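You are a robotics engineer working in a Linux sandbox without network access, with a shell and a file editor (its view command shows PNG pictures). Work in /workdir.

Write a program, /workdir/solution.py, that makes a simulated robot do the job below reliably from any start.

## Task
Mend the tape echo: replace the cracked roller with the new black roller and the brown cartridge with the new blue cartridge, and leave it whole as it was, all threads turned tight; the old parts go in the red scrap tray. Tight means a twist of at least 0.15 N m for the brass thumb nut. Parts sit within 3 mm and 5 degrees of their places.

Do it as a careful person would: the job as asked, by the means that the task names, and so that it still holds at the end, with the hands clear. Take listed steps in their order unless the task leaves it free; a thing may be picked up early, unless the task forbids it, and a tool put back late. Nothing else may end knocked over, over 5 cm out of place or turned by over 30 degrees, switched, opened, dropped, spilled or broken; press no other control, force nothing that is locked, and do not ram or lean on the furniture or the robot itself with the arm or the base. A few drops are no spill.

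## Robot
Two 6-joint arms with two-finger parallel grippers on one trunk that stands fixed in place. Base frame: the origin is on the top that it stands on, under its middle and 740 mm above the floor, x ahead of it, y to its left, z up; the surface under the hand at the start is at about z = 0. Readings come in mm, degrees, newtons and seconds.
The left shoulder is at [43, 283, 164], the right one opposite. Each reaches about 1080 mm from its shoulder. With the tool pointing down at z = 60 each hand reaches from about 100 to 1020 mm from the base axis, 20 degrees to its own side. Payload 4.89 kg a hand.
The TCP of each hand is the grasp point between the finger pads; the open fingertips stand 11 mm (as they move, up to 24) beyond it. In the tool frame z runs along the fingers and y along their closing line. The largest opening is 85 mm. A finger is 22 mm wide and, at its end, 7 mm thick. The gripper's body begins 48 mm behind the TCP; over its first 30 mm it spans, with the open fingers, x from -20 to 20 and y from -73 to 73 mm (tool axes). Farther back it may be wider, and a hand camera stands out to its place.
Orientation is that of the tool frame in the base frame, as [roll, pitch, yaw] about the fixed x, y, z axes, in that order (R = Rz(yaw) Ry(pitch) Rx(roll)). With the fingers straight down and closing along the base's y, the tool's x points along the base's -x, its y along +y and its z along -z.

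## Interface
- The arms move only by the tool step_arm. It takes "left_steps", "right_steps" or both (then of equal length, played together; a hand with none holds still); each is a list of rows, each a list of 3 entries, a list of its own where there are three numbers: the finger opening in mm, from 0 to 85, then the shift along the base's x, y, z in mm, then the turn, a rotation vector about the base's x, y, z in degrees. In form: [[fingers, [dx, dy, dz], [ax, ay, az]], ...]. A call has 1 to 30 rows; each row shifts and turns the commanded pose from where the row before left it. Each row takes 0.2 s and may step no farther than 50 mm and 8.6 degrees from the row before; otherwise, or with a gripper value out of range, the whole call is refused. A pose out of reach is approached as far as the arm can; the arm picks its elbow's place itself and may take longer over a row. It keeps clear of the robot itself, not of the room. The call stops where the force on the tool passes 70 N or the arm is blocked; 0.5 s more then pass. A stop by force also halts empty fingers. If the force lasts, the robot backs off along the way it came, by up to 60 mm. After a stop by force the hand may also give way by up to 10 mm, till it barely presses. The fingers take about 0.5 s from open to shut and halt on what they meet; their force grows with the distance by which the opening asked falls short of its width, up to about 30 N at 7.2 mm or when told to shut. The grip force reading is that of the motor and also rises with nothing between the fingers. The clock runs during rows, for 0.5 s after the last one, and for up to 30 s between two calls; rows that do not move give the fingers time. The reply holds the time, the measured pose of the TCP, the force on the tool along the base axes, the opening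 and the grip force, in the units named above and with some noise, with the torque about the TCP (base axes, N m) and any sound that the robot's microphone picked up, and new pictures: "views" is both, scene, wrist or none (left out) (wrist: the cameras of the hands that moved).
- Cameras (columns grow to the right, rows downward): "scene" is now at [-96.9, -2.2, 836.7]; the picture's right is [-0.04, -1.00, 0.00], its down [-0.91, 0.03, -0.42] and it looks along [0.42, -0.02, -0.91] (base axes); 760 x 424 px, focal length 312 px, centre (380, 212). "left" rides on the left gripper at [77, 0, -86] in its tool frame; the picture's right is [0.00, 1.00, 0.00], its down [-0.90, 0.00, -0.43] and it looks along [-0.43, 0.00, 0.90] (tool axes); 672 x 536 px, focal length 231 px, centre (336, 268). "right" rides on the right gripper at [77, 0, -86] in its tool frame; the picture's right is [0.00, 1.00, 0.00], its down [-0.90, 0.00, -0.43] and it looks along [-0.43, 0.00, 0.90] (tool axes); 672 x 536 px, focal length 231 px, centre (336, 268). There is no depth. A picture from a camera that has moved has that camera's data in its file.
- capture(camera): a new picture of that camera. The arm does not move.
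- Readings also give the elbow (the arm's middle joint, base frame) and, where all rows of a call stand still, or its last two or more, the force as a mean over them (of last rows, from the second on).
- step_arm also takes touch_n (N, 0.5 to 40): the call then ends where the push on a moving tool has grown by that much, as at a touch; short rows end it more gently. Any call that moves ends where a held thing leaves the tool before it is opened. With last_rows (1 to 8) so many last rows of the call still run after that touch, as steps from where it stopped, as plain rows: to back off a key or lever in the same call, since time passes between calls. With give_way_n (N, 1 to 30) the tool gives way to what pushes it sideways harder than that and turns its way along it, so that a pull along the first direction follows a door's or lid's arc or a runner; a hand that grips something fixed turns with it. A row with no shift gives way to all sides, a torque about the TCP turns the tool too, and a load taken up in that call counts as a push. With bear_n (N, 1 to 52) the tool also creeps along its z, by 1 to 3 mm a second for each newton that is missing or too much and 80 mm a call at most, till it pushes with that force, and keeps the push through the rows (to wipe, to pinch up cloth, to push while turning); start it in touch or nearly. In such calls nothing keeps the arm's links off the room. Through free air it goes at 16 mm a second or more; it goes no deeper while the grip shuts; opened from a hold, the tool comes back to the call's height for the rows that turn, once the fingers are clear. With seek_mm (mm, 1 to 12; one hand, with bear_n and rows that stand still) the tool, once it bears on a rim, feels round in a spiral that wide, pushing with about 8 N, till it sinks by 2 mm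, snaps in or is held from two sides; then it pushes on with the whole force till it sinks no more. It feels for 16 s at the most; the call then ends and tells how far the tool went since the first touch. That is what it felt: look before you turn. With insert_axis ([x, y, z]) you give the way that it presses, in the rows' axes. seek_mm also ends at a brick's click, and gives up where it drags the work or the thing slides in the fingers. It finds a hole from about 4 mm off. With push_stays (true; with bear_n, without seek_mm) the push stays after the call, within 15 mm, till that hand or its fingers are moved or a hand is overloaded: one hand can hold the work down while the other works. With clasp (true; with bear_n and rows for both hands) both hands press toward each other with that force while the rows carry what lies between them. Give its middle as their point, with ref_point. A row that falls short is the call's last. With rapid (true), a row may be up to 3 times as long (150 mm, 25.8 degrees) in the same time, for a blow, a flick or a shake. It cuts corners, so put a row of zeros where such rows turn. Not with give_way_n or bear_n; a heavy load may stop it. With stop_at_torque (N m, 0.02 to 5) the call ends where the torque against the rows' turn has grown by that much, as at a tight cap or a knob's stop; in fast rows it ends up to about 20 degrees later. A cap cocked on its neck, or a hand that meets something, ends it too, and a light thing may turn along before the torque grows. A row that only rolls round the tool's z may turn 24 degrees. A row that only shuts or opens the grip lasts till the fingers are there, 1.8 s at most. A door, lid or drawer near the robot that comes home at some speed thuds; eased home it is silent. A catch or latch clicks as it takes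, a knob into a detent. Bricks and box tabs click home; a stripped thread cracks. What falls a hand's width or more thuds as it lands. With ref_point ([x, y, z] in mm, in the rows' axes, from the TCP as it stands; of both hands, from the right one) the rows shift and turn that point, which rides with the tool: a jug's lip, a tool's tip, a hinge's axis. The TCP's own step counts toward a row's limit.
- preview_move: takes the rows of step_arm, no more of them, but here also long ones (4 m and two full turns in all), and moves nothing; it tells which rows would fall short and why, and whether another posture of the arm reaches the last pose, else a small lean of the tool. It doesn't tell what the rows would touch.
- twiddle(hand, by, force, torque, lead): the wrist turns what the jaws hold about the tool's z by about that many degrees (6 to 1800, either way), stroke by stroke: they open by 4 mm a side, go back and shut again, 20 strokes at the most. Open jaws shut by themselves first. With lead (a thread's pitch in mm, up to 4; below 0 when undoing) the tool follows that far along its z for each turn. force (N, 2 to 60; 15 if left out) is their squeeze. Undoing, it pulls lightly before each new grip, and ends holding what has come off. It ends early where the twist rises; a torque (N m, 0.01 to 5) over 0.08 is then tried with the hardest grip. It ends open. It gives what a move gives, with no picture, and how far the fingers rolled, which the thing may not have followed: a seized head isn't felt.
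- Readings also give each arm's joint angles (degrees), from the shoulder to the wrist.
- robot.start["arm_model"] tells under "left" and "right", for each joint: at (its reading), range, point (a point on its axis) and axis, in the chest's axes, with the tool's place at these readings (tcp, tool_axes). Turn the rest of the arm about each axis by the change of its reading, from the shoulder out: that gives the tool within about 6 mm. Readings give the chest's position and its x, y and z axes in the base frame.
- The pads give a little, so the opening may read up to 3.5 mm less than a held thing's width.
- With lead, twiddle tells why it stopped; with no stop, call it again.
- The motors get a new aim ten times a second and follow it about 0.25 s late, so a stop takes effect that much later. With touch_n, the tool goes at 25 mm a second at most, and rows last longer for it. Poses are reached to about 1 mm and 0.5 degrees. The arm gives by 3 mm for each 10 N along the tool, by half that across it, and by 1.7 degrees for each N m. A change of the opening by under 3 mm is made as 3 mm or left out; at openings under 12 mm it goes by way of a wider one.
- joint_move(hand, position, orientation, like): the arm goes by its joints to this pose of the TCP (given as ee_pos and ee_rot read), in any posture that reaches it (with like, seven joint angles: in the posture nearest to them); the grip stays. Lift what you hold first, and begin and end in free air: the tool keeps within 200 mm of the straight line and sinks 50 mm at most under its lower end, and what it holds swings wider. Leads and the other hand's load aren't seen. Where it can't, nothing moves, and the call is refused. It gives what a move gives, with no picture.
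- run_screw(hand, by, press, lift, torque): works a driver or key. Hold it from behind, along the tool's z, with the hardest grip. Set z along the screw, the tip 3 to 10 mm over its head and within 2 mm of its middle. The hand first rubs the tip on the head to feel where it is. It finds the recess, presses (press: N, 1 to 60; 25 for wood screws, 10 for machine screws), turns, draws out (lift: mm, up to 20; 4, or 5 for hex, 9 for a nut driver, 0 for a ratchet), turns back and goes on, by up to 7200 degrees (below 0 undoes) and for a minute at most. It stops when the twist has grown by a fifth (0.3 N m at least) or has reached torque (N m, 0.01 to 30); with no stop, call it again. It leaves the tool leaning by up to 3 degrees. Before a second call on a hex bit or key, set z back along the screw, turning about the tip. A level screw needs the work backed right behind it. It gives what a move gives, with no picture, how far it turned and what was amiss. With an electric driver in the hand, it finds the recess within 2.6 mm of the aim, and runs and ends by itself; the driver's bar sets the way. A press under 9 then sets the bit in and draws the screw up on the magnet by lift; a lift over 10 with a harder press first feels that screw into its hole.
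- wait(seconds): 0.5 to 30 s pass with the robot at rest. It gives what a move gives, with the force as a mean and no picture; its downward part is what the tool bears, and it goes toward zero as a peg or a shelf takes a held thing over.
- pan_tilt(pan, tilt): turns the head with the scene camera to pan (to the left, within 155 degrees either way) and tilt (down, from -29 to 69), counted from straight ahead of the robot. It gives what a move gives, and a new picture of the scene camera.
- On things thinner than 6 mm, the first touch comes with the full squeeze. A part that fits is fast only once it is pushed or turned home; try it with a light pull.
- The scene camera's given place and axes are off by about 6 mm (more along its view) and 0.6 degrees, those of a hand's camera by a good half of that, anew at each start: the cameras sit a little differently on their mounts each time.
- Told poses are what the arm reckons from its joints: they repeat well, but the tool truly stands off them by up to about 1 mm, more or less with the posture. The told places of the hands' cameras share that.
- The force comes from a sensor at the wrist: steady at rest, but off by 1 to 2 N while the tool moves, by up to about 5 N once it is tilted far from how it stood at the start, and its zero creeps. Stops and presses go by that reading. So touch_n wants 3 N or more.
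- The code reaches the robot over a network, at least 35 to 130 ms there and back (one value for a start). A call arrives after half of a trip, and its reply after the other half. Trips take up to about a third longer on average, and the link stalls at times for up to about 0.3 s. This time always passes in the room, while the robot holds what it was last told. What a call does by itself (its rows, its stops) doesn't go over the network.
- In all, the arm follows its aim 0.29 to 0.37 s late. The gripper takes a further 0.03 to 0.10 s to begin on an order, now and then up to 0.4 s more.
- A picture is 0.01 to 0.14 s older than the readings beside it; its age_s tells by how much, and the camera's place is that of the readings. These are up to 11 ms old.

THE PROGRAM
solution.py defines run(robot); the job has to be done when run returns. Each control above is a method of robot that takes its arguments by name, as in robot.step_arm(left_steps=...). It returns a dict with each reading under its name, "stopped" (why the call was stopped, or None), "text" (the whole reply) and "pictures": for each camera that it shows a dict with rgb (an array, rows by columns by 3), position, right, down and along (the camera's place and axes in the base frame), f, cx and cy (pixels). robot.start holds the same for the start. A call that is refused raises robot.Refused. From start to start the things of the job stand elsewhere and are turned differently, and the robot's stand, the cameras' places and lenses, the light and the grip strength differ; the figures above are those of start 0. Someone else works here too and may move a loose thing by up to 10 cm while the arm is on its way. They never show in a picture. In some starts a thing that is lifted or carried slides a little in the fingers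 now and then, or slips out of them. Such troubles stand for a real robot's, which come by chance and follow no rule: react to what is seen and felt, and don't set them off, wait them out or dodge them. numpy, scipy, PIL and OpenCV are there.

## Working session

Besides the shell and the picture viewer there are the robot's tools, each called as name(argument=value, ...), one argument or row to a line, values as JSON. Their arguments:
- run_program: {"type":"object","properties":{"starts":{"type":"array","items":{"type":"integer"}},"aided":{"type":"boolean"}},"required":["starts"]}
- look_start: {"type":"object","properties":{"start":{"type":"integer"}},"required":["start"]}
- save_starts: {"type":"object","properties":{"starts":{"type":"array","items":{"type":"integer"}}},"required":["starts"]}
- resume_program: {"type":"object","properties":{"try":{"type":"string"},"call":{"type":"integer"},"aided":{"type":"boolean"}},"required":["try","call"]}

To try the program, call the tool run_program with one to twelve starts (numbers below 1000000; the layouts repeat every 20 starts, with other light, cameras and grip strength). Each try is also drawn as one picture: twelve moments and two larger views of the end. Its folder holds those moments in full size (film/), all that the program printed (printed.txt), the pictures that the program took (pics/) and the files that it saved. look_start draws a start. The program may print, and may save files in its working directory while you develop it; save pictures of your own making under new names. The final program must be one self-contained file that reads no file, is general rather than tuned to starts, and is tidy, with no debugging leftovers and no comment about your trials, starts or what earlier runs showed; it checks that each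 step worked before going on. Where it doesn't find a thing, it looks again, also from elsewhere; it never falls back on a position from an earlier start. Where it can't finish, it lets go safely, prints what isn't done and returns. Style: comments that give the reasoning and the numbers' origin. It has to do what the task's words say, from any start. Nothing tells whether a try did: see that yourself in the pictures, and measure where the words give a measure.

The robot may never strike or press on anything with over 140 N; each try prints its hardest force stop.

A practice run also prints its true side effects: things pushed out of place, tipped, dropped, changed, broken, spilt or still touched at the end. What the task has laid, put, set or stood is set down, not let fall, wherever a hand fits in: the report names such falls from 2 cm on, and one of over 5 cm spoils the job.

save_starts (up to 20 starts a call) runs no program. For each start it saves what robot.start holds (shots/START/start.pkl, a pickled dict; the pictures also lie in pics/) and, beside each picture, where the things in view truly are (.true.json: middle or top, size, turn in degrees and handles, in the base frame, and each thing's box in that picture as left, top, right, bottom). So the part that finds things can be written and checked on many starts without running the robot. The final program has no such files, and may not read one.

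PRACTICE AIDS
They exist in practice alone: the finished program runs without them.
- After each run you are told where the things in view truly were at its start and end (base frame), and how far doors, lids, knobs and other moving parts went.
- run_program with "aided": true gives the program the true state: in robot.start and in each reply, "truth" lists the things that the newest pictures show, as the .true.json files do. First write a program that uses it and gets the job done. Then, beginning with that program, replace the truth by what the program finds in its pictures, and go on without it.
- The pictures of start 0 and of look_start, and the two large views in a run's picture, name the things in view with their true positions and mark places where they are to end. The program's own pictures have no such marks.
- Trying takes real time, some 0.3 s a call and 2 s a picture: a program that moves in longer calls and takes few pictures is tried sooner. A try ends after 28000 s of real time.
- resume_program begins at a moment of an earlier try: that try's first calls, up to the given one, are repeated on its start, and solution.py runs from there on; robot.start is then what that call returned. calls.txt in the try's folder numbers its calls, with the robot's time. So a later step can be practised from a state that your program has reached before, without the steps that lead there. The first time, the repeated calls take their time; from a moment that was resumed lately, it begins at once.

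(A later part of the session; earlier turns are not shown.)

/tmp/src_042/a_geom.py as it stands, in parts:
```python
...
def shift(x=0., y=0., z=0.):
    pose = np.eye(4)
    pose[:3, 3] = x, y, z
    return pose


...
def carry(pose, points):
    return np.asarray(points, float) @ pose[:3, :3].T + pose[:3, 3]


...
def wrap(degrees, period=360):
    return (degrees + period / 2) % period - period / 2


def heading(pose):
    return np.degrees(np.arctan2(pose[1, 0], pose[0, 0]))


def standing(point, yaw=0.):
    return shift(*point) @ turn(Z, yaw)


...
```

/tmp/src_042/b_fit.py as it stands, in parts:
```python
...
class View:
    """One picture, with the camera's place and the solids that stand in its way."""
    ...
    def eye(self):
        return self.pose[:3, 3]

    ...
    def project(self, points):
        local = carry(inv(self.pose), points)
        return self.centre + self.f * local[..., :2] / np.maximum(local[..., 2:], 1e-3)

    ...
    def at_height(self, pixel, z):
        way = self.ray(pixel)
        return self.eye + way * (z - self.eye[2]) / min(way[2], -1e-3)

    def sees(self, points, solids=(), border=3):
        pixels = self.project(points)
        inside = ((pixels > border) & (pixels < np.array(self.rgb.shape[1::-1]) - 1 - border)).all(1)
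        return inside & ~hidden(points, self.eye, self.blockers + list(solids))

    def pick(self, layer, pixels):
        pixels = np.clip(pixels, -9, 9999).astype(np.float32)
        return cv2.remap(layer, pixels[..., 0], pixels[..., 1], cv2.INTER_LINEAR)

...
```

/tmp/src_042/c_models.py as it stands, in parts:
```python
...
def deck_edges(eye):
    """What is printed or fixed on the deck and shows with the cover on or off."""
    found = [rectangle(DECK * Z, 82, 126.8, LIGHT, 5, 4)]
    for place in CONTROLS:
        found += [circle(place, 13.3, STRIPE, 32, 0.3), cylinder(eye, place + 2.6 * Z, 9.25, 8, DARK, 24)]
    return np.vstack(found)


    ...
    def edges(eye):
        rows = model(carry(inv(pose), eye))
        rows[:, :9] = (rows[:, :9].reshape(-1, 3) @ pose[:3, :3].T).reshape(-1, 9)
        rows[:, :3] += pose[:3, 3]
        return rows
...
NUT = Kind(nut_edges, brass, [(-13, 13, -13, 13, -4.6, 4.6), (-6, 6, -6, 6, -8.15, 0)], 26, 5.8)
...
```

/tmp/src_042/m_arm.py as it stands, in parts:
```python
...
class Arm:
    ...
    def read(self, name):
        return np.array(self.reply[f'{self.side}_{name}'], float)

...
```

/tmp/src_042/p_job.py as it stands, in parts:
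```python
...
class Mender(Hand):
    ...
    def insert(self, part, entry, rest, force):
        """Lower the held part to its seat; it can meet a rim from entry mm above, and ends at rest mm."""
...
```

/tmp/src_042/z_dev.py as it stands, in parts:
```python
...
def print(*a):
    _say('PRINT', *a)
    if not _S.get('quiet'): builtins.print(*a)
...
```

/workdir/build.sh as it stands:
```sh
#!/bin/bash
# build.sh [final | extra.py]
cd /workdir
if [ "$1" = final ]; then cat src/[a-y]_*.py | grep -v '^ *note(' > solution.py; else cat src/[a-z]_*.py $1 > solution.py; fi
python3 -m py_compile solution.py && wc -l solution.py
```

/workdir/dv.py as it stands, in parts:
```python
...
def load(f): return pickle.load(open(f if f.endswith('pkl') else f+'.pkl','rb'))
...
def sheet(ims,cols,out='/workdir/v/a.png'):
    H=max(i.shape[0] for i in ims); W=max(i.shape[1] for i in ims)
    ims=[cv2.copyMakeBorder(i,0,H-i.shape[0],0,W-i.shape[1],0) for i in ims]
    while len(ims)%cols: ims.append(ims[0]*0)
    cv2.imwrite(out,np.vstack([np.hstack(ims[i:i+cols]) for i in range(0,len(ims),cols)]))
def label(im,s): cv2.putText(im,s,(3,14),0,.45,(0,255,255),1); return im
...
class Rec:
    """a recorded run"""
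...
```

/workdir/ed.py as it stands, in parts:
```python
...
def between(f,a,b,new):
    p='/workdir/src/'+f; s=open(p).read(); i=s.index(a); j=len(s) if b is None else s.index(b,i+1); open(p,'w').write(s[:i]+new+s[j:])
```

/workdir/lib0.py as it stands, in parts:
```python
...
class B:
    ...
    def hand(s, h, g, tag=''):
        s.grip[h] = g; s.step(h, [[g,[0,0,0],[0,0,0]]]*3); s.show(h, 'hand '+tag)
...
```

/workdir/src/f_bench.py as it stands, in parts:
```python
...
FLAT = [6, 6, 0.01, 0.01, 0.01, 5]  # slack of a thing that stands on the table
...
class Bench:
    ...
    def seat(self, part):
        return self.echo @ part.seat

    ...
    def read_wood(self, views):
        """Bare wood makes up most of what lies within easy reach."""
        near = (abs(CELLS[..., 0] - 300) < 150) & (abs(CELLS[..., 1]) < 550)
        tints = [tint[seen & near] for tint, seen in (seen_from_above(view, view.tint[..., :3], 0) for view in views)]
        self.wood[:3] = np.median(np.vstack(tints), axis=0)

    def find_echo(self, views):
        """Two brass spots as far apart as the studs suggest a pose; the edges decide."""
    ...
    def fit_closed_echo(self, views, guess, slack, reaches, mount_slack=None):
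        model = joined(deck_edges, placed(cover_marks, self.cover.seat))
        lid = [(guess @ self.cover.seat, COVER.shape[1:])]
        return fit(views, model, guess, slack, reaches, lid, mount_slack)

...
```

View /workdir/v/a.png

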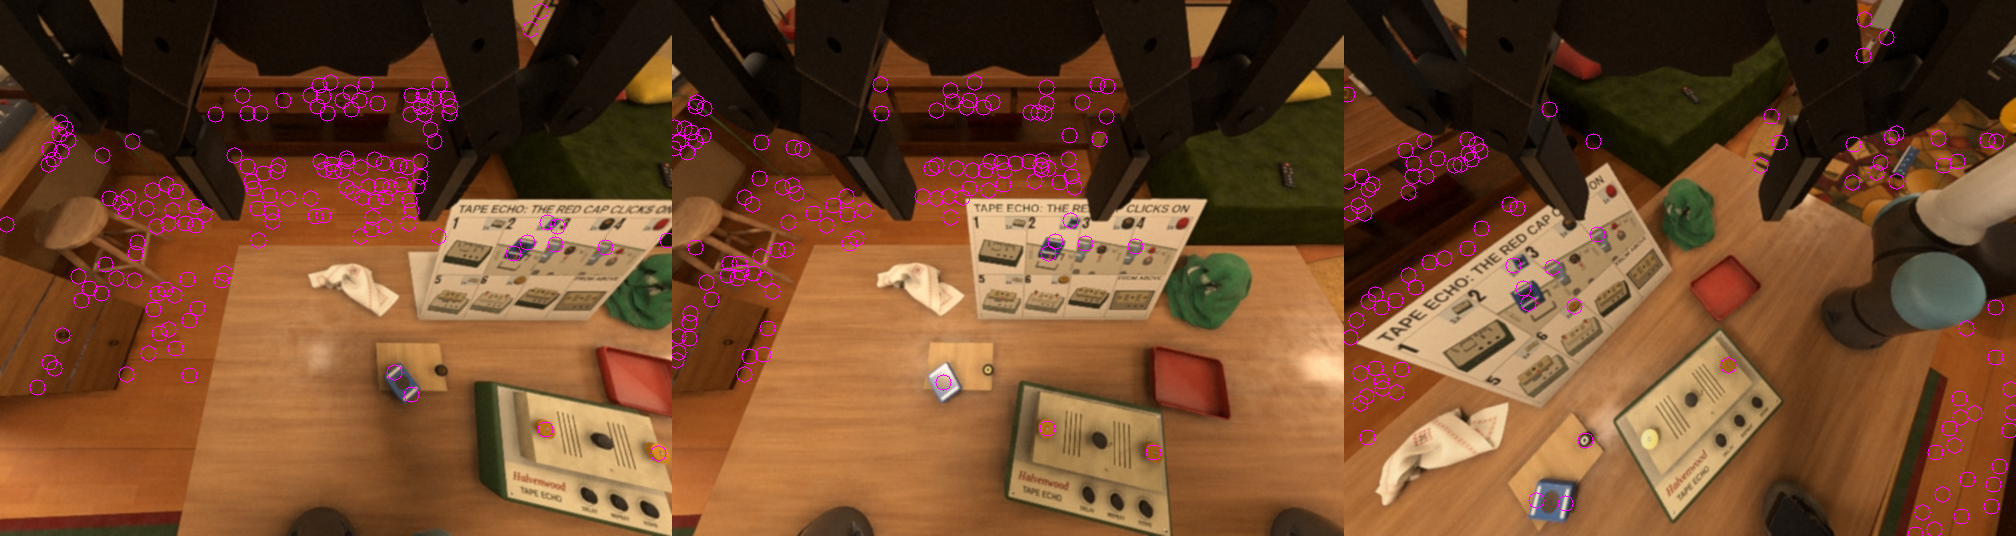

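```bash
cd /workdir; cat > /tmp/e.py <<'E'
import sys; sys.path.insert(0,'/workdir')
from ed import *
between('f_bench.py','    def find_echo(','    def fit_closed_echo(','''    def find_echo(self, views):
        """Two brass spots within reach and as far apart as the studs suggest a pose; the edges decide.

        Back to front, the cover's marks still match, and they are nearly half of the edges.
        """
        best = 0.52, None
        left, right = (nut.seat[:3, 3] for nut in self.nuts)
        for view in views:
            spots = [view.at_height(spot, left[2]) for spot in self.spots(view, brass, NUT.width)]
            for a, b in itertools.permutations([spot for spot in spots if norm(spot[:2]) < 800], 2):
                if abs(norm(a - b) - norm(left - right)) < 12:
                    yaw = np.degrees(np.arctan2(*(a - b)[1::-1])) - 90
                    guess = standing((a + b) / 2, yaw) @ shift(*-(left + right) / 2)
                    pose, found = self.fit_closed_echo([view], guess, FLAT, (5, 4, 3, 2, 2))
                    in_view = view.sees(carry(pose, deck_edges(Z)[:, :3])).mean()
                    best = max(best, (found * min(1, 2 * in_view), pose), key=lambda pair: pair[0])
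        self.echo = best[1]
        return self.echo is not None

''')
s=open('/workdir/src/a_geom.py').read()
if not s.startswith('"""'):
    open('/workdir/src/a_geom.py','w').write('''"""Mend the tape echo with the left arm and the camera on its hand.

The order is the leaflet's: thumb nuts and cover off, red cap off, roller changed, cap clicked on,
cartridge changed, cover on, nuts tight. Things are found by fitting the edges of their models to
pictures taken from several sides. Every step begins and ends with such a look, so a part that has
been moved or has slipped from the fingers is found again and the step is begun afresh.
"""
'''+s)
E
python3 /tmp/e.py; cat > fe2.py <<'E'
from dv import *
import time
for run in sys.argv[1:]:
    R=Rec(run); V=[R.view(i,np.eye(4)) for i in R.caps[:3]]; b=Bench(); b.read_wood(V); E=[x['echo'] for x in R.notes if x['tag']=='calibrate'][-1]
    t=time.time(); ok=b.find_echo(V); print(run[1:3]+run[9:],ok and '%.0f/%.0f'%(norm((b.echo-E)[:2,3]),wrap(heading(b.echo)-heading(E))),'%.0fs'%(time.time()-t),end='; ')
E
python3 fe2.py $(ls runs | grep -E '^0(38|39|40|41|42)_'); ls start0/pics; ls v | head -30
```

```text
38153 0/0 4s; 38154 0/0 7s; 38155 0/0 2s; 38156 0/0 1s; 38157 0/0 1s; 38158 0/0 8s; 38159 0/0 2s; 38160 0/0 2s; 39155 1/-0 3s; 39157 0/0 1s; 39160 0/0 1s; 39161 0/0 6s; 39162 0/0 1s; 39163 0/0 1s; 39164 0/0 4s; 39165 0/0 2s; 40155 0/0 2s; 40161 0/0 5s; 40162 0/0 1s; 40163 0/0 1s; 40166 3/0 8s; 40167 0/0 2s; 40168 0/0 4s; 40169 0/0 2s; 41155 0/-0 2s; 41161 0/0 5s; 41162 0/0 1s; 41163 0/0 1s; 41167 0/0 2s; 41170 5/0 3s; 41171 0/0 2s; 41172 0/0 1s; 42155 0/0 2s; 42167 0/0 2s; 42172 0/0 1s; 42173 0/0 3s; 42174 0/0 3s; 42175 0/0 3s; 000_left.json
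000_left.png
000_right.json
000_right.png
000_scene.json
000_scene.png
a.png
all.txt
b.png
sc0.png
sc10.png
```

```bash
cd /workdir; ./build.sh final; python3 /tmp/lint.py; awk 'length>120' solution.py | wc -l; rm -rf /tmp/src_043; cp -r src /tmp/src_043; md5sum solution.py
```

```text
2008 solution.py
unused arg board_edges eye
unused arg leaflet_edges eye
0
fbec743c912c5d3a2f2204dc7efa937b  solution.py
```

run_program(
  starts=[200,201,202,203,204,205,206,207,208,209],
)

```text
start 200: the program ran to its end; ended at 947 s after 634 calls; force stops 0; side effects: none; picture: runs/043_start200/film.png
truly, at the start (base frame, mm): green tape echo middle [259.0, 18.0, 65.0], turned -96.0 degrees; new black roller middle [379.0, 260.0, 15.0], turned -101.0 degrees; blue cartridge middle [300.0, 354.0, 17.0], turned -74.0 degrees; cream head cover middle [287.0, 15.0, 107.0], turned -96.0 degrees; brass thumb nut middle [296.0, 99.0, 122.0], turned -96.0 degrees; brass thumb nut middle [277.0, -70.0, 122.0], turned -96.0 degrees; scrap tray top [314.0, -225.0, 4.0], turned -99.0 degrees; tape echo leaflet middle [580.0, 30.0, 133.0], turned -90.0 degrees; green t-shirt middle [566.0, -347.0, 34.0], its own corners (two of the hem, then the upper outer ends) [[497.0, -347.0, 2.0], [554.0, -347.0, 1.0], [594.0, -441.0, 1.0], [507.0, -265.0, 5.0]], the middle of its top edge [657.0, -353.0, 2.0], 21% lying open; red scrap tray middle [314.0, -225.0, 13.0], turned -99.0 degrees; napkin middle [582.0, 412.0, 18.0], its own corners [[606.0, 521.0, 1.0], [562.0, 439.0, 2.0], [546.0, 280.0, 1.0], [634.0, 389.0, 1.0]], 26% lying open; spares board middle [347.0, 288.0, 4.0], turned -97.0 degrees
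truly, at the end (base frame, mm): green tape echo middle [259.0, 18.0, 65.0], turned -96.0 degrees; cream head cover middle [287.0, 16.0, 107.0], turned -96.0 degrees; brass thumb nut middle [295.0, 99.0, 122.0], turned -11.0 degrees; brass thumb nut middle [278.0, -70.0, 122.0], turned -25.0 degrees; cracked roller middle [320.0, -187.0, 11.0], turned -118.0 degrees; brown cartridge middle [313.0, -244.0, 14.0], turned -135.0 degrees; scrap tray top [314.0, -225.0, 4.0], turned -99.0 degrees
The tape echo is mended, and the old parts are in the tray.

start 201: the program ran to its end; ended at 1096 s after 690 calls; force stops 0; side effects: none; picture: runs/043_start201/film.png
truly, at the start (base frame, mm): green tape echo middle [268.0, -62.0, 65.0], turned -102.0 degrees; new black roller middle [335.0, 162.0, 15.0], turned 32.0 degrees; blue cartridge middle [316.0, 256.0, 18.0], turned -9.0 degrees; cream head cover middle [295.0, -68.0, 107.0], turned -102.0 degrees; brass thumb nut middle [313.0, 15.0, 122.0], turned -102.0 degrees; brass thumb nut middle [277.0, -151.0, 122.0], turned -102.0 degrees; scrap tray top [255.0, -328.0, 4.0], turned -89.0 degrees; tape echo leaflet middle [530.0, -70.0, 133.0], turned -90.0 degrees; green t-shirt middle [516.0, -447.0, 34.0], its own corners (two of the hem, then the upper outer ends) [[447.0, -447.0, 2.0], [504.0, -447.0, 1.0], [545.0, -541.0, 1.0], [457.0, -365.0, 5.0]], the middle of its top edge [607.0, -452.0, 2.0], 21% lying open
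truly, at the end (base frame, mm): green tape echo middle [268.0, -62.0, 65.0], turned -102.0 degrees; cream head cover middle [295.0, -68.0, 107.0], turned -102.0 degrees; brass thumb nut middle [313.0, 15.0, 122.0], turned -14.0 degrees; brass thumb nut middle [277.0, -151.0, 122.0], turned -51.0 degrees; cracked roller middle [281.0, -293.0, 11.0], turned -89.0 degrees; brown cartridge middle [265.0, -348.0, 14.0], turned -90.0 degrees; scrap tray top [255.0, -328.0, 4.0], turned -89.0 degrees
Trying again: stopped in row 4 (left hand): the held thing left the tool; the commanded pose is now the measured one.
The tape echo is mended, and the old parts are in the tray.

start 202: the program ran to its end; ended at 1021 s after 674 calls; force stops 0; side effects: none; picture: runs/043_start202/film.png
truly, at the start (base frame, mm): green tape echo middle [253.0, 31.0, 65.0], turned -100.0 degrees; new black roller middle [367.0, 203.0, 13.0], turned 81.0 degrees; blue cartridge middle [453.0, 232.0, 18.0], turned -48.0 degrees; cream head cover middle [281.0, 27.0, 107.0], turned -100.0 degrees; brass thumb nut middle [295.0, 111.0, 122.0], turned -100.0 degrees; brass thumb nut middle [266.0, -57.0, 122.0], turned -100.0 degrees; scrap tray top [435.0, -223.0, 4.0], turned -95.0 degrees; napkin middle [632.0, 412.0, 18.0], its own corners [[656.0, 521.0, 1.0], [612.0, 439.0, 2.0], [596.0, 280.0, 1.0], [684.0, 389.0, 1.0]], 26% lying open; tape echo leaflet middle [631.0, 32.0, 133.0], turned -90.0 degrees; red scrap tray middle [435.0, -223.0, 13.0], turned -95.0 degrees; spares board middle [403.0, 280.0, 4.0], turned -93.0 degrees; green t-shirt middle [616.0, -347.0, 34.0], its own corners (two of the hem, then the upper outer ends) [[547.0, -347.0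, 2.0], [604.0, -347.0, 1.0], [644.0, -441.0, 1.0], [557.0, -265.0, 5.0]], the middle of its top edge [707.0, -353.0, 2.0], 21% lying open
truly, at the end (base frame, mm): green tape echo middle [253.0, 31.0, 65.0], turned -100.0 degrees; cream head cover middle [281.0, 27.0, 107.0], turned -100.0 degrees; brass thumb nut middle [295.0, 111.0, 122.0], turned -36.0 degrees; brass thumb nut middle [266.0, -57.0, 122.0], turned 14.0 degrees; cracked roller middle [417.0, -181.0, 11.0], turned -134.0 degrees; brown cartridge middle [434.0, -244.0, 14.0], turned -90.0 degrees; scrap tray top [435.0, -223.0, 4.0], turned -95.0 degrees
Trying again: the cover has moved.
The tape echo is mended, and the old parts are in the tray.

start 203: the program ran to its end; ended at 1037 s after 620 calls; force stops 0; side effects: none; picture: runs/043_start203/film.png
truly, at the start (base frame, mm): green tape echo middle [286.0, 31.0, 65.0], turned -93.0 degrees; new black roller middle [402.0, 259.0, 15.0], turned 96.0 degrees; blue cartridge middle [322.0, 325.0, 18.0], turned -105.0 degrees; cream head cover middle [314.0, 30.0, 107.0], turned -93.0 degrees; brass thumb nut middle [318.0, 115.0, 122.0], turned -93.0 degrees; brass thumb nut middle [310.0, -55.0, 122.0], turned -93.0 degrees; scrap tray top [323.0, -228.0, 4.0], turned -117.0 degrees; tape echo leaflet middle [585.0, 52.0, 133.0], turned -90.0 degrees; napkin middle [582.0, 412.0, 18.0], its own corners [[606.0, 521.0, 1.0], [562.0, 439.0, 2.0], [546.0, 280.0, 1.0], [634.0, 389.0, 1.0]], 26% lying open; spares board middle [351.0, 285.0, 4.0], turned -86.0 degrees; green t-shirt middle [566.0, -347.0, 34.0], its own corners (two of the hem, then the upper outer ends) [[497.0, -347.0, 2.0], [554.0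, -347.0, 1.0], [595.0, -441.0, 1.0], [507.0, -265.0, 5.0]], the middle of its top edge [657.0, -352.0, 2.0], 21% lying open; red scrap tray middle [323.0, -228.0, 13.0], turned -117.0 degrees
truly, at the end (base frame, mm): green tape echo middle [286.0, 32.0, 65.0], turned -93.0 degrees; cream head cover middle [313.0, 31.0, 107.0], turned -93.0 degrees; brass thumb nut middle [318.0, 115.0, 122.0], turned -97.0 degrees; brass thumb nut middle [310.0, -55.0, 122.0], turned -37.0 degrees; cracked roller middle [330.0, -188.0, 11.0], turned -72.0 degrees; brown cartridge middle [305.0, -244.0, 14.0], turned -60.0 degrees; scrap tray top [323.0, -228.0, 4.0], turned -117.0 degrees; tape echo leaflet middle [585.0, 52.0, 133.0], turned -90.0 degrees
The tape echo is mended, and the old parts are in the tray.

start 204: the program ran to its end; ended at 997 s after 650 calls; force stops 0; side effects: none; picture: runs/043_start204/film.png
truly, at the start (base frame, mm): green tape echo middle [208.0, -31.0, 65.0], turned -79.0 degrees; new black roller middle [331.0, 163.0, 15.0], turned -176.0 degrees; blue cartridge middle [331.0, 314.0, 17.0], turned -102.0 degrees; cream head cover middle [235.0, -26.0, 107.0], turned -79.0 degrees; brass thumb nut middle [219.0, 58.0, 122.0], turned -79.0 degrees; brass thumb nut middle [251.0, -109.0, 122.0], turned -79.0 degrees; scrap tray top [331.0, -275.0, 4.0], turned -90.0 degrees; tape echo leaflet middle [580.0, -20.0, 133.0], turned -90.0 degrees; green t-shirt middle [566.0, -397.0, 34.0], its own corners (two of the hem, then the upper outer ends) [[497.0, -397.0, 2.0], [554.0, -397.0, 1.0], [595.0, -491.0, 1.0], [507.0, -315.0, 5.0]], the middle of its top edge [657.0, -402.0, 2.0], 21% lying open; red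 scrap tray middle [331.0, -275.0, 13.0], turned -90.0 degrees; napkin middle [582.0, 362.0, 18.0], its own corners [[606.0, 471.0, 1.0], [562.0, 389.0, 2.0], [546.0, 230.0, 1.0], [634.0, 339.0, 1.0]], 26% lying open; spares board middle [345.0, 232.0, 4.0], turned -87.0 degrees
truly, at the end (base frame, mm): green tape echo middle [207.0, -31.0, 65.0], turned -79.0 degrees; cream head cover middle [235.0, -26.0, 107.0], turned -79.0 degrees; brass thumb nut middle [219.0, 58.0, 122.0], turned 30.0 degrees; brass thumb nut middle [251.0, -109.0, 122.0], turned 76.0 degrees; cracked roller middle [311.0, -236.0, 11.0], turned -75.0 degrees; brown cartridge middle [321.0, -301.0, 14.0], turned -90.0 degrees; scrap tray top [331.0, -275.0, 4.0], turned -90.0 degrees
The tape echo is mended, and the old parts are in the tray.

start 205: the program ran to its end; ended at 991 s after 633 calls; force stops 0; side effects: none; picture: runs/043_start205/film.png
truly, at the start (base frame, mm): green tape echo middle [235.0, -68.0, 65.0], turned -98.0 degrees; new black roller middle [444.0, 103.0, 12.0], turned 172.0 degrees; blue cartridge middle [252.0, 256.0, 10.0], turned -20.0 degrees; cream head cover middle [263.0, -71.0, 107.0], turned -98.0 degrees; brass thumb nut middle [275.0, 13.0, 122.0], turned -98.0 degrees; brass thumb nut middle [252.0, -156.0, 122.0], turned -98.0 degrees; scrap tray top [362.0, -306.0, 4.0], turned -92.0 degrees; green t-shirt middle [616.0, -447.0, 34.0], its own corners (two of the hem, then the upper outer ends) [[547.0, -447.0, 2.0], [604.0, -447.0, 1.0], [645.0, -541.0, 1.0], [557.0, -365.0, 5.0]], the middle of its top edge [707.0, -452.0, 2.0], 21% lying open; tape echo leaflet middle [633.0, -68.0, 133.0], turned -91.0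 degrees; spares board middle [432.0, 185.0, 4.0], turned -96.0 degrees; red scrap tray middle [362.0, -306.0, 13.0], turned -92.0 degrees; napkin middle [632.0, 312.0, 18.0], its own corners [[656.0, 421.0, 1.0], [612.0, 339.0, 2.0], [596.0, 180.0, 1.0], [684.0, 289.0, 1.0]], 26% lying open
truly, at the end (base frame, mm): green tape echo middle [235.0, -68.0, 65.0], turned -98.0 degrees; cream head cover middle [263.0, -72.0, 107.0], turned -97.0 degrees; brass thumb nut middle [274.0, 13.0, 122.0], turned -36.0 degrees; brass thumb nut middle [252.0, -156.0, 122.0], turned -37.0 degrees; cracked roller middle [343.0, -268.0, 11.0], turned -74.0 degrees; brown cartridge middle [368.0, -324.0, 14.0], turned -90.0 degrees; scrap tray top [362.0, -306.0, 4.0], turned -92.0 degrees
The tape echo is mended, and the old parts are in the tray.

start 206: the program ran to its end; ended at 1058 s after 662 calls; force stops 0; side effects: none; picture: runs/043_start206/film.png
truly, at the start (base frame, mm): green tape echo middle [184.0, -76.0, 65.0], turned -97.0 degrees; new black roller middle [276.0, 169.0, 13.0], turned 20.0 degrees; blue cartridge middle [350.0, 256.0, 18.0], turned 15.0 degrees; cream head cover middle [212.0, -79.0, 107.0], turned -97.0 degrees; brass thumb nut middle [222.0, 5.0, 122.0], turned -97.0 degrees; brass thumb nut middle [202.0, -163.0, 122.0], turned -97.0 degrees; scrap tray top [307.0, -326.0, 4.0], turned -78.0 degrees; tape echo leaflet middle [533.0, -65.0, 133.0], turned -90.0 degrees; green t-shirt middle [516.0, -447.0, 34.0], its own corners (two of the hem, then the upper outer ends) [[447.0, -447.0, 2.0], [504.0, -447.0, 1.0], [544.0, -541.0, 1.0], [457.0, -365.0, 5.0]], the middle of its top edge [607.0, -453.0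, 2.0], 21% lying open; spares board middle [331.0, 187.0, 4.0], turned -93.0 degrees
truly, at the end (base frame, mm): green tape echo middle [184.0, -76.0, 65.0], turned -97.0 degrees; cream head cover middle [212.0, -79.0, 107.0], turned -97.0 degrees; brass thumb nut middle [222.0, 5.0, 122.0], turned -55.0 degrees; brass thumb nut middle [202.0, -163.0, 122.0], turned -11.0 degrees; cracked roller middle [281.0, -293.0, 11.0], turned -90.0 degrees; brown cartridge middle [314.0, -349.0, 14.0], turned -90.0 degrees; scrap tray top [307.0, -326.0, 4.0], turned -78.0 degrees
The tape echo is mended, and the old parts are in the tray.

start 207: the program ran to its end; ended at 950 s after 608 calls; force stops 0; side effects: none; picture: runs/043_start207/film.png
truly, at the start (base frame, mm): green tape echo middle [266.0, -68.0, 65.0], turned -95.0 degrees; new black roller middle [366.0, 185.0, 15.0], turned -91.0 degrees; blue cartridge middle [422.0, 255.0, 18.0], turned -59.0 degrees; cream head cover middle [294.0, -70.0, 107.0], turned -95.0 degrees; brass thumb nut middle [302.0, 14.0, 122.0], turned -95.0 degrees; brass thumb nut middle [287.0, -155.0, 122.0], turned -95.0 degrees; scrap tray top [400.0, -330.0, 4.0], turned -79.0 degrees; tape echo leaflet middle [630.0, -77.0, 133.0], turned -90.0 degrees; red scrap tray middle [400.0, -330.0, 13.0], turned -79.0 degrees; green t-shirt middle [616.0, -447.0, 34.0], its own corners (two of the hem, then the upper outer ends) [[547.0, -447.0, 2.0], [604.0, -447.0, 1.0], [645.0, -541.0, 1.0], [557.0, -365.0, 5.0]], the middle of its top edge [707.0, -452.0, 2.0], 21% lying open; spares board middle [415.0, 186.0, 4.0], turned -93.0 degrees; napkin middle [632.0, 312.0, 18.0], its own corners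 [[656.0, 421.0, 1.0], [612.0, 339.0, 2.0], [596.0, 180.0, 1.0], [684.0, 289.0, 1.0]], 26% lying open
truly, at the end (base frame, mm): green tape echo middle [266.0, -68.0, 65.0], turned -95.0 degrees; cream head cover middle [294.0, -69.0, 107.0], turned -95.0 degrees; brass thumb nut middle [302.0, 15.0, 122.0], turned -62.0 degrees; brass thumb nut middle [287.0, -155.0, 122.0], turned -30.0 degrees; cracked roller middle [376.0, -292.0, 11.0], turned -104.0 degrees; brown cartridge middle [400.0, -349.0, 14.0], turned -90.0 degrees; scrap tray top [400.0, -330.0, 4.0], turned -79.0 degrees
The tape echo is mended, and the old parts are in the tray.

start 208: the program ran to its end; ended at 1079 s after 627 calls; force stops 0; side effects: none; picture: runs/043_start208/film.png
truly, at the start (base frame, mm): green tape echo middle [225.0, -59.0, 65.0], turned -98.0 degrees; new black roller middle [364.0, 161.0, 15.0], turned 144.0 degrees; blue cartridge middle [443.0, 242.0, 18.0], turned 14.0 degrees; cream head cover middle [252.0, -63.0, 107.0], turned -98.0 degrees; brass thumb nut middle [265.0, 21.0, 122.0], turned -98.0 degrees; brass thumb nut middle [240.0, -147.0, 122.0], turned -98.0 degrees; scrap tray top [400.0, -321.0, 4.0], turned -112.0 degrees; tape echo leaflet middle [631.0, -75.0, 133.0], turned -92.0 degrees; red scrap tray middle [400.0, -321.0, 13.0], turned -112.0 degrees; green t-shirt middle [616.0, -447.0, 34.0], its own corners (two of the hem, then the upper outer ends) [[547.0, -447.0, 2.0], [604.0, -447.0, 1.0], [645.0, -541.0, 1.0], [557.0, -365.0, 5.0]], the middle of its top edge [707.0, -452.0, 2.0], 21% lying open; spares board middle [400.0, 180.0, 4.0], turned -90.0 degrees
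truly, at the end (base frame, mm): green tape echo middle [224.0, -58.0, 65.0], turned -98.0 degrees; cream head cover middle [252.0, -62.0, 107.0], turned -99.0 degrees; brass thumb nut middle [265.0, 22.0, 122.0], turned -30.0 degrees; brass thumb nut middle [240.0, -147.0, 122.0], turned -49.0 degrees; cracked roller middle [392.0, -276.0, 11.0], turned -104.0 degrees; brown cartridge middle [400.0, -332.0, 14.0], turned -105.0 degrees; scrap tray top [400.0, -321.0, 4.0], turned -112.0 degrees
The tape echo is mended, and the old parts are in the tray.

start 209: the program ran to its end; ended at 1021 s after 638 calls; force stops 0; side effects: none; picture: runs/043_start209/film.png
truly, at the start (base frame, mm): green tape echo middle [242.0, -60.0, 65.0], turned -88.0 degrees; new black roller middle [408.0, 124.0, 15.0], turned -78.0 degrees; blue cartridge middle [393.0, 232.0, 18.0], turned 169.0 degrees; cream head cover middle [270.0, -59.0, 107.0], turned -88.0 degrees; brass thumb nut middle [267.0, 26.0, 122.0], turned -88.0 degrees; brass thumb nut middle [273.0, -144.0, 122.0], turned -88.0 degrees; scrap tray top [380.0, -319.0, 4.0], turned -105.0 degrees; tape echo leaflet middle [633.0, -78.0, 133.0], turned -91.0 degrees; green t-shirt middle [616.0, -447.0, 34.0], its own corners (two of the hem, then the upper outer ends) [[547.0, -447.0, 2.0], [604.0, -447.0, 1.0], [645.0, -541.0, 1.0], [557.0, -365.0, 5.0]], the middle of its top edge [707.0, -452.0, 2.0], 21% lying open; spares board middle [370.0, 178.0, 4.0], turned -96.0 degrees; napkin middle [632.0, 312.0, 18.0], its own corners [[656.0, 421.0, 1.0], [612.0, 339.0, 2.0], [596.0, 180.0, 1.0], [684.0, 289.0, 1.0]], 26% lying open; red scrap tray middle [380.0, -319.0, 13.0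], turned -105.0 degrees
truly, at the end (base frame, mm): green tape echo middle [242.0, -60.0, 65.0], turned -88.0 degrees; cream head cover middle [270.0, -59.0, 107.0], turned -88.0 degrees; brass thumb nut middle [267.0, 26.0, 122.0], turned -42.0 degrees; brass thumb nut middle [273.0, -144.0, 122.0], turned -47.0 degrees; cracked roller middle [369.0, -276.0, 11.0], turned -74.0 degrees; brown cartridge middle [377.0, -340.0, 14.0], turned -90.0 degrees; scrap tray top [380.0, -319.0, 4.0], turned -105.0 degrees
Trying again: stopped in row 8 (left hand): the held thing left the tool; the commanded pose is now the measured one.
The tape echo is mended, and the old parts are in the tray.
```

```bash
cd /workdir; ls runs/043_start201 runs/043_start201/film; ls runs/043_start201/pics | wc -l; cat runs/043_start201/printed.txt; head -5 runs/043_start201/calls.txt | cut -c1-300; grep -n twiddle runs/043_start201/calls.txt | cut -c1-400; ls runs/043_start201/pics | tail -5
```

```text
runs/043_start201:
calls.txt
film
film.png
pics
printed.txt
solution.py

runs/043_start201/film:
00_0s.png
01_43s.png
02_89s.png
03_134s.png
04_195s.png
05_279s.png
06_349s.png
07_481s.png
08_661s.png
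09_815s.png
10_958s.png
11_1096s.png
272
Trying again: stopped in row 4 (left hand): the held thing left the tool; the commanded pose is now the measured one.
The tape echo is mended, and the old parts are in the tray.
1 1.3 s step_arm
2 2.7 s step_arm
3 9.4 s step_arm
4 13.0 s step_arm
5 13.1 s preview_move
591:591 918.2 s twiddle
592:592 930.1 s twiddle
660:660 1053.3 s twiddle
661:661 1065.1 s twiddle
735_left.png
738_left.json
738_left.png
741_left.json
741_left.png
```

View /workdir/runs/043_start201/film.png

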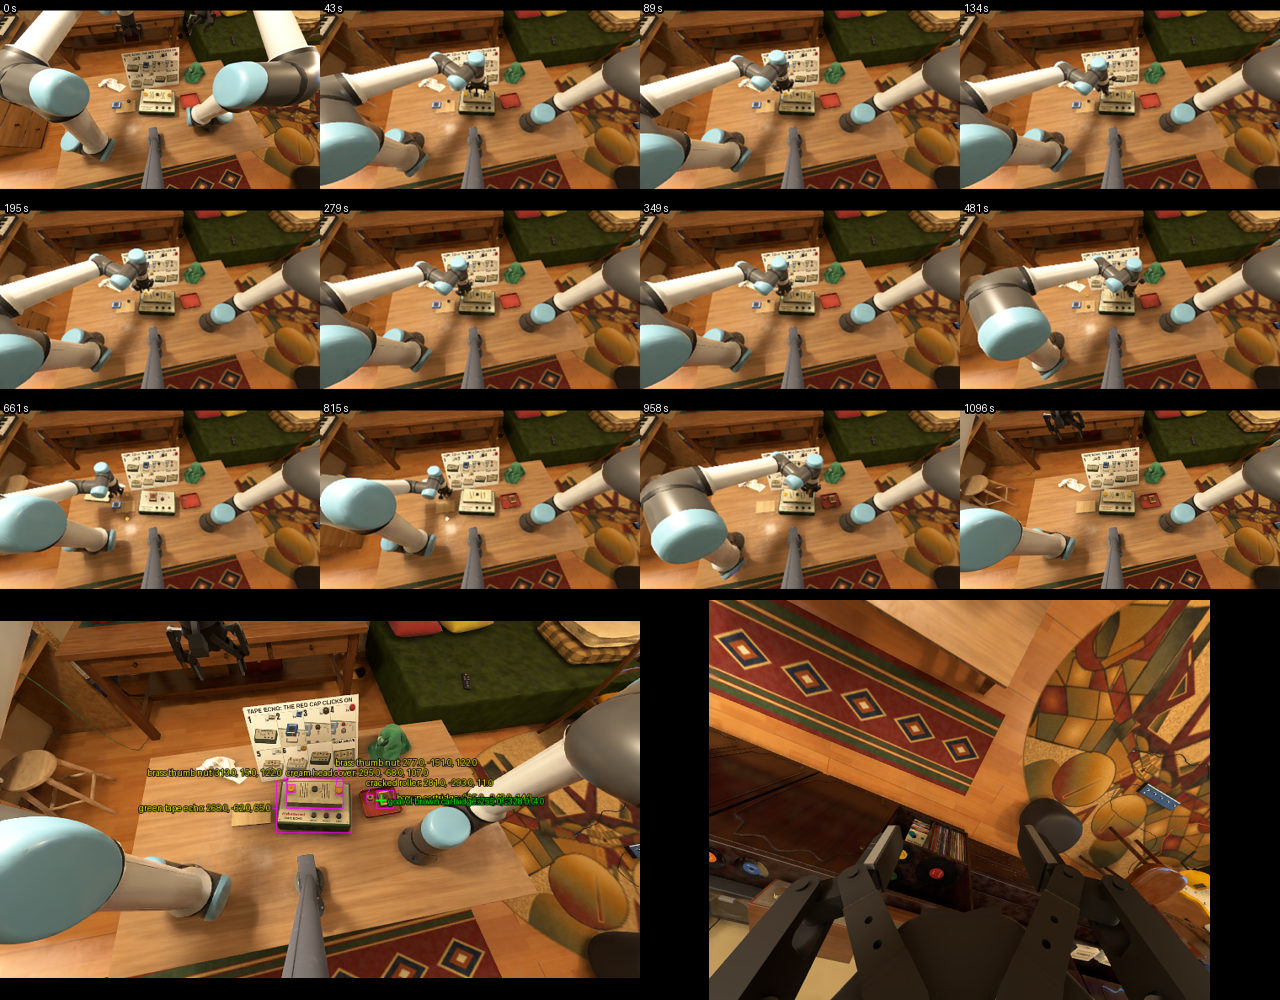

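```bash
cd /workdir; cat > deck.py <<'E'
"""deck.py runs...: the last picture of the open deck, and the last of the tray"""
from dv import *
import json
E={}
for d in sorted(glob.glob('/workdir/runs/03[5-9]_*')+glob.glob('/workdir/runs/04[0-2]_*')):
    k=int(d.split('start')[1])%20
    if k not in E and os.path.exists(d+'/rec.pkl'):
        xs=[x['echo'] for x in Rec(os.path.basename(d)).notes if x['tag']=='calibrate' and x['score']>.65]
        if xs: E[k]=xs[-1]
ims=[]
for run in sys.argv[1:]:
    run=os.path.basename(run); e=E[int(run.split('start')[1])%20]
    for f in sorted(glob.glob('/workdir/runs/%s/pics/*_left.png'%run),key=lambda f:-int(os.path.basename(f).split('_')[0])):
        j=json.load(open(f[:-3]+'json')); im=cv2.imread(f)
        pos=np.array(j['position'] if 'position' in j else j['camera']['position'],float)
        if norm(pos-carry(e,(28,0,200)))>190: continue
        pic=dict(j,rgb=im[...,::-1]); pic.setdefault('f',231); v=View(pic,np.eye(4))
        P=carry(e,[(28+x,32+y,100) for x in(-17,17) for y in(-19,19)]); cap=carry(e,[(11,-38,107)])
        if not v.sees(np.vstack([P,cap]),border=25).all(): continue
        c=v.pick(v.rgb,v.project(P)[None])[0]; r=v.pick(v.rgb,v.project(cap)[None])[0,0]
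        if (c[:,2]>c[:,0]*1.1).sum()>=3 and r[0]>1.4*r[1]:
            m=v.project(carry(e,(22,0,95))); ims.append(label(cv2.resize(cv2.getRectSubPix(im,(300,300),(float(m[0]),float(m[1])))[::-1,::-1],(330,330)),run[9:]+' '+os.path.basename(f)[:3])); break
    else: print('none',run)
sheet(ims,5)
E
cat runs/043_start201/pics/741_left.json; python3 deck.py runs/043_*
```

```text
{"position": [175.9, -327.1, 225.8], "right": [-0.0053, 1.0, 0.0013], "down": [0.9023, 0.0043, 0.4312], "along": [0.4312, 0.0035, -0.9022], "f": 231.0, "cx": 336.0, "cy": 268.0, "age_s": 0.049}none 043_start206
none 043_start209
```

View /workdir/v/a.png

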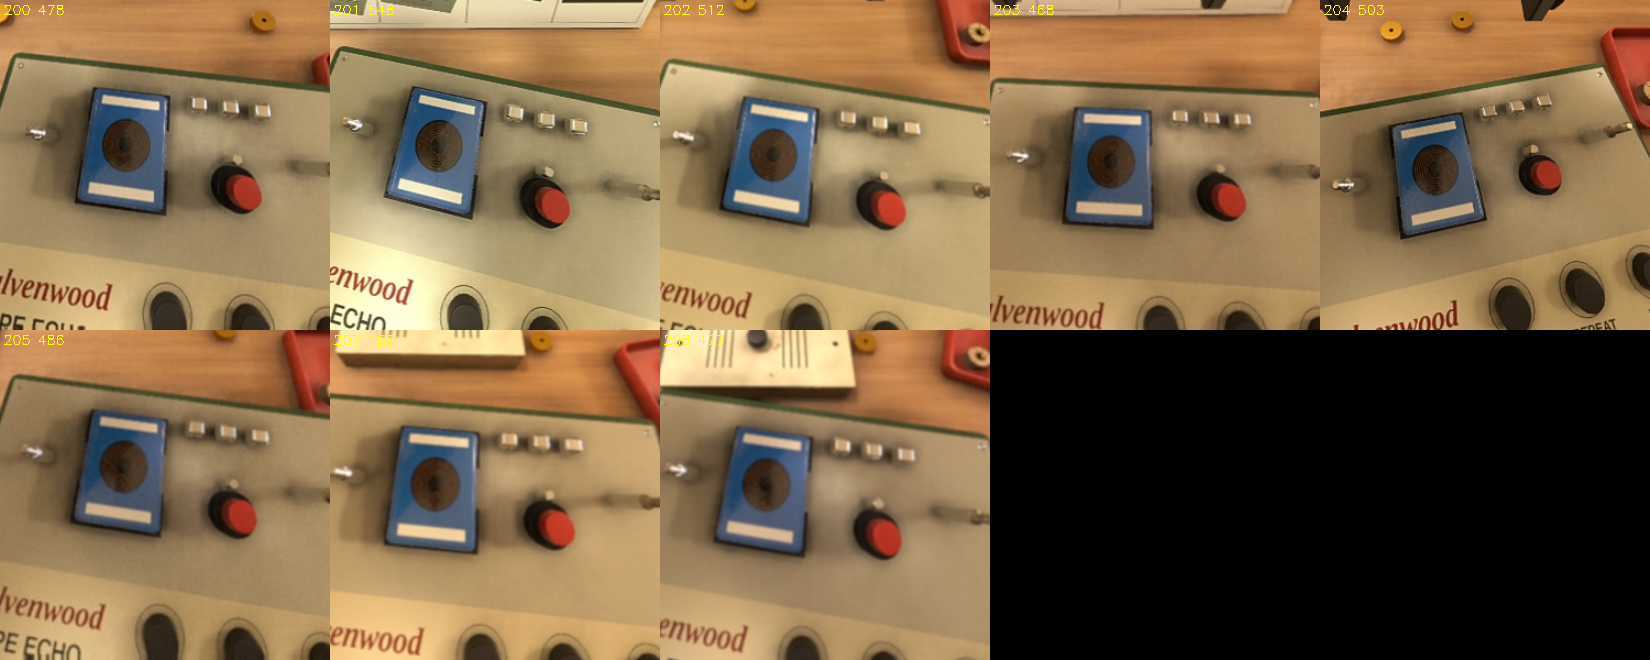

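```bash
cd /workdir; cat > seq.py <<'E'
"""seq.py run from to: thumbnails of the pictures numbered from..to"""
import sys,glob,os,cv2,numpy as np
from dv import sheet,label
ims=[]
for a in sys.argv[1:]:
    run,lo,hi=a.split(':')
    for f in sorted(glob.glob('/workdir/runs/%s/pics/*_left.png'%run),key=lambda f:int(os.path.basename(f).split('_')[0])):
        n=int(os.path.basename(f).split('_')[0])
        if int(lo)<=n<=int(hi): ims.append(label(cv2.resize(cv2.imread(f)[::-1,::-1][130:,90:580],(270,224),interpolation=cv2.INTER_AREA),'%s %d'%(run[9:],n)))
sheet(ims,7)
E
python3 seq.py 043_start206:490:530 043_start209:470:510
```

```text
(no output)
```

View /workdir/v/a.png

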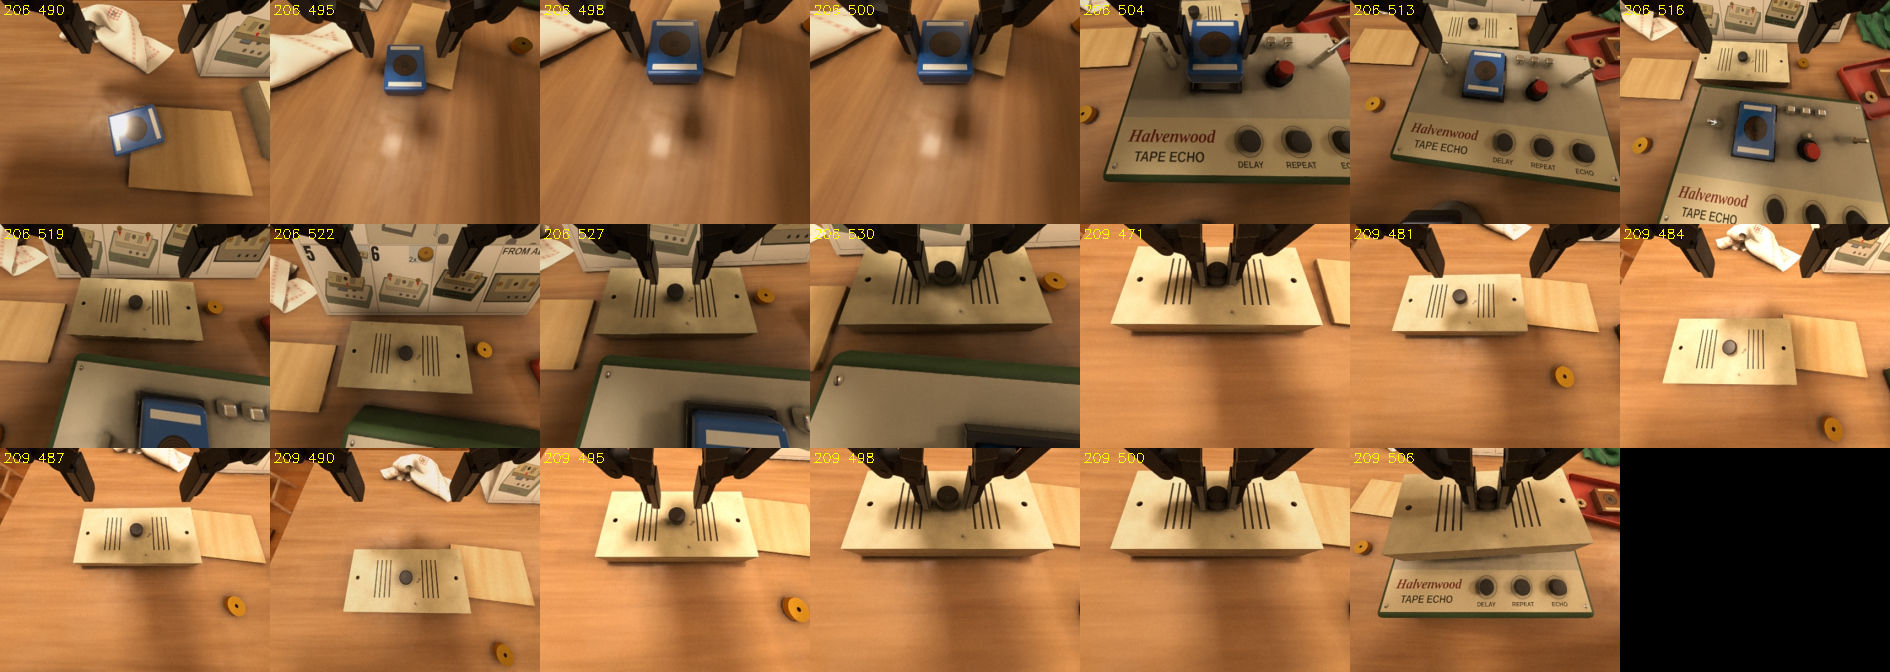

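```bash
cd /workdir; python3 seq.py 043_start209:445:462 043_start201:60:250
```

```text
(no output)
```

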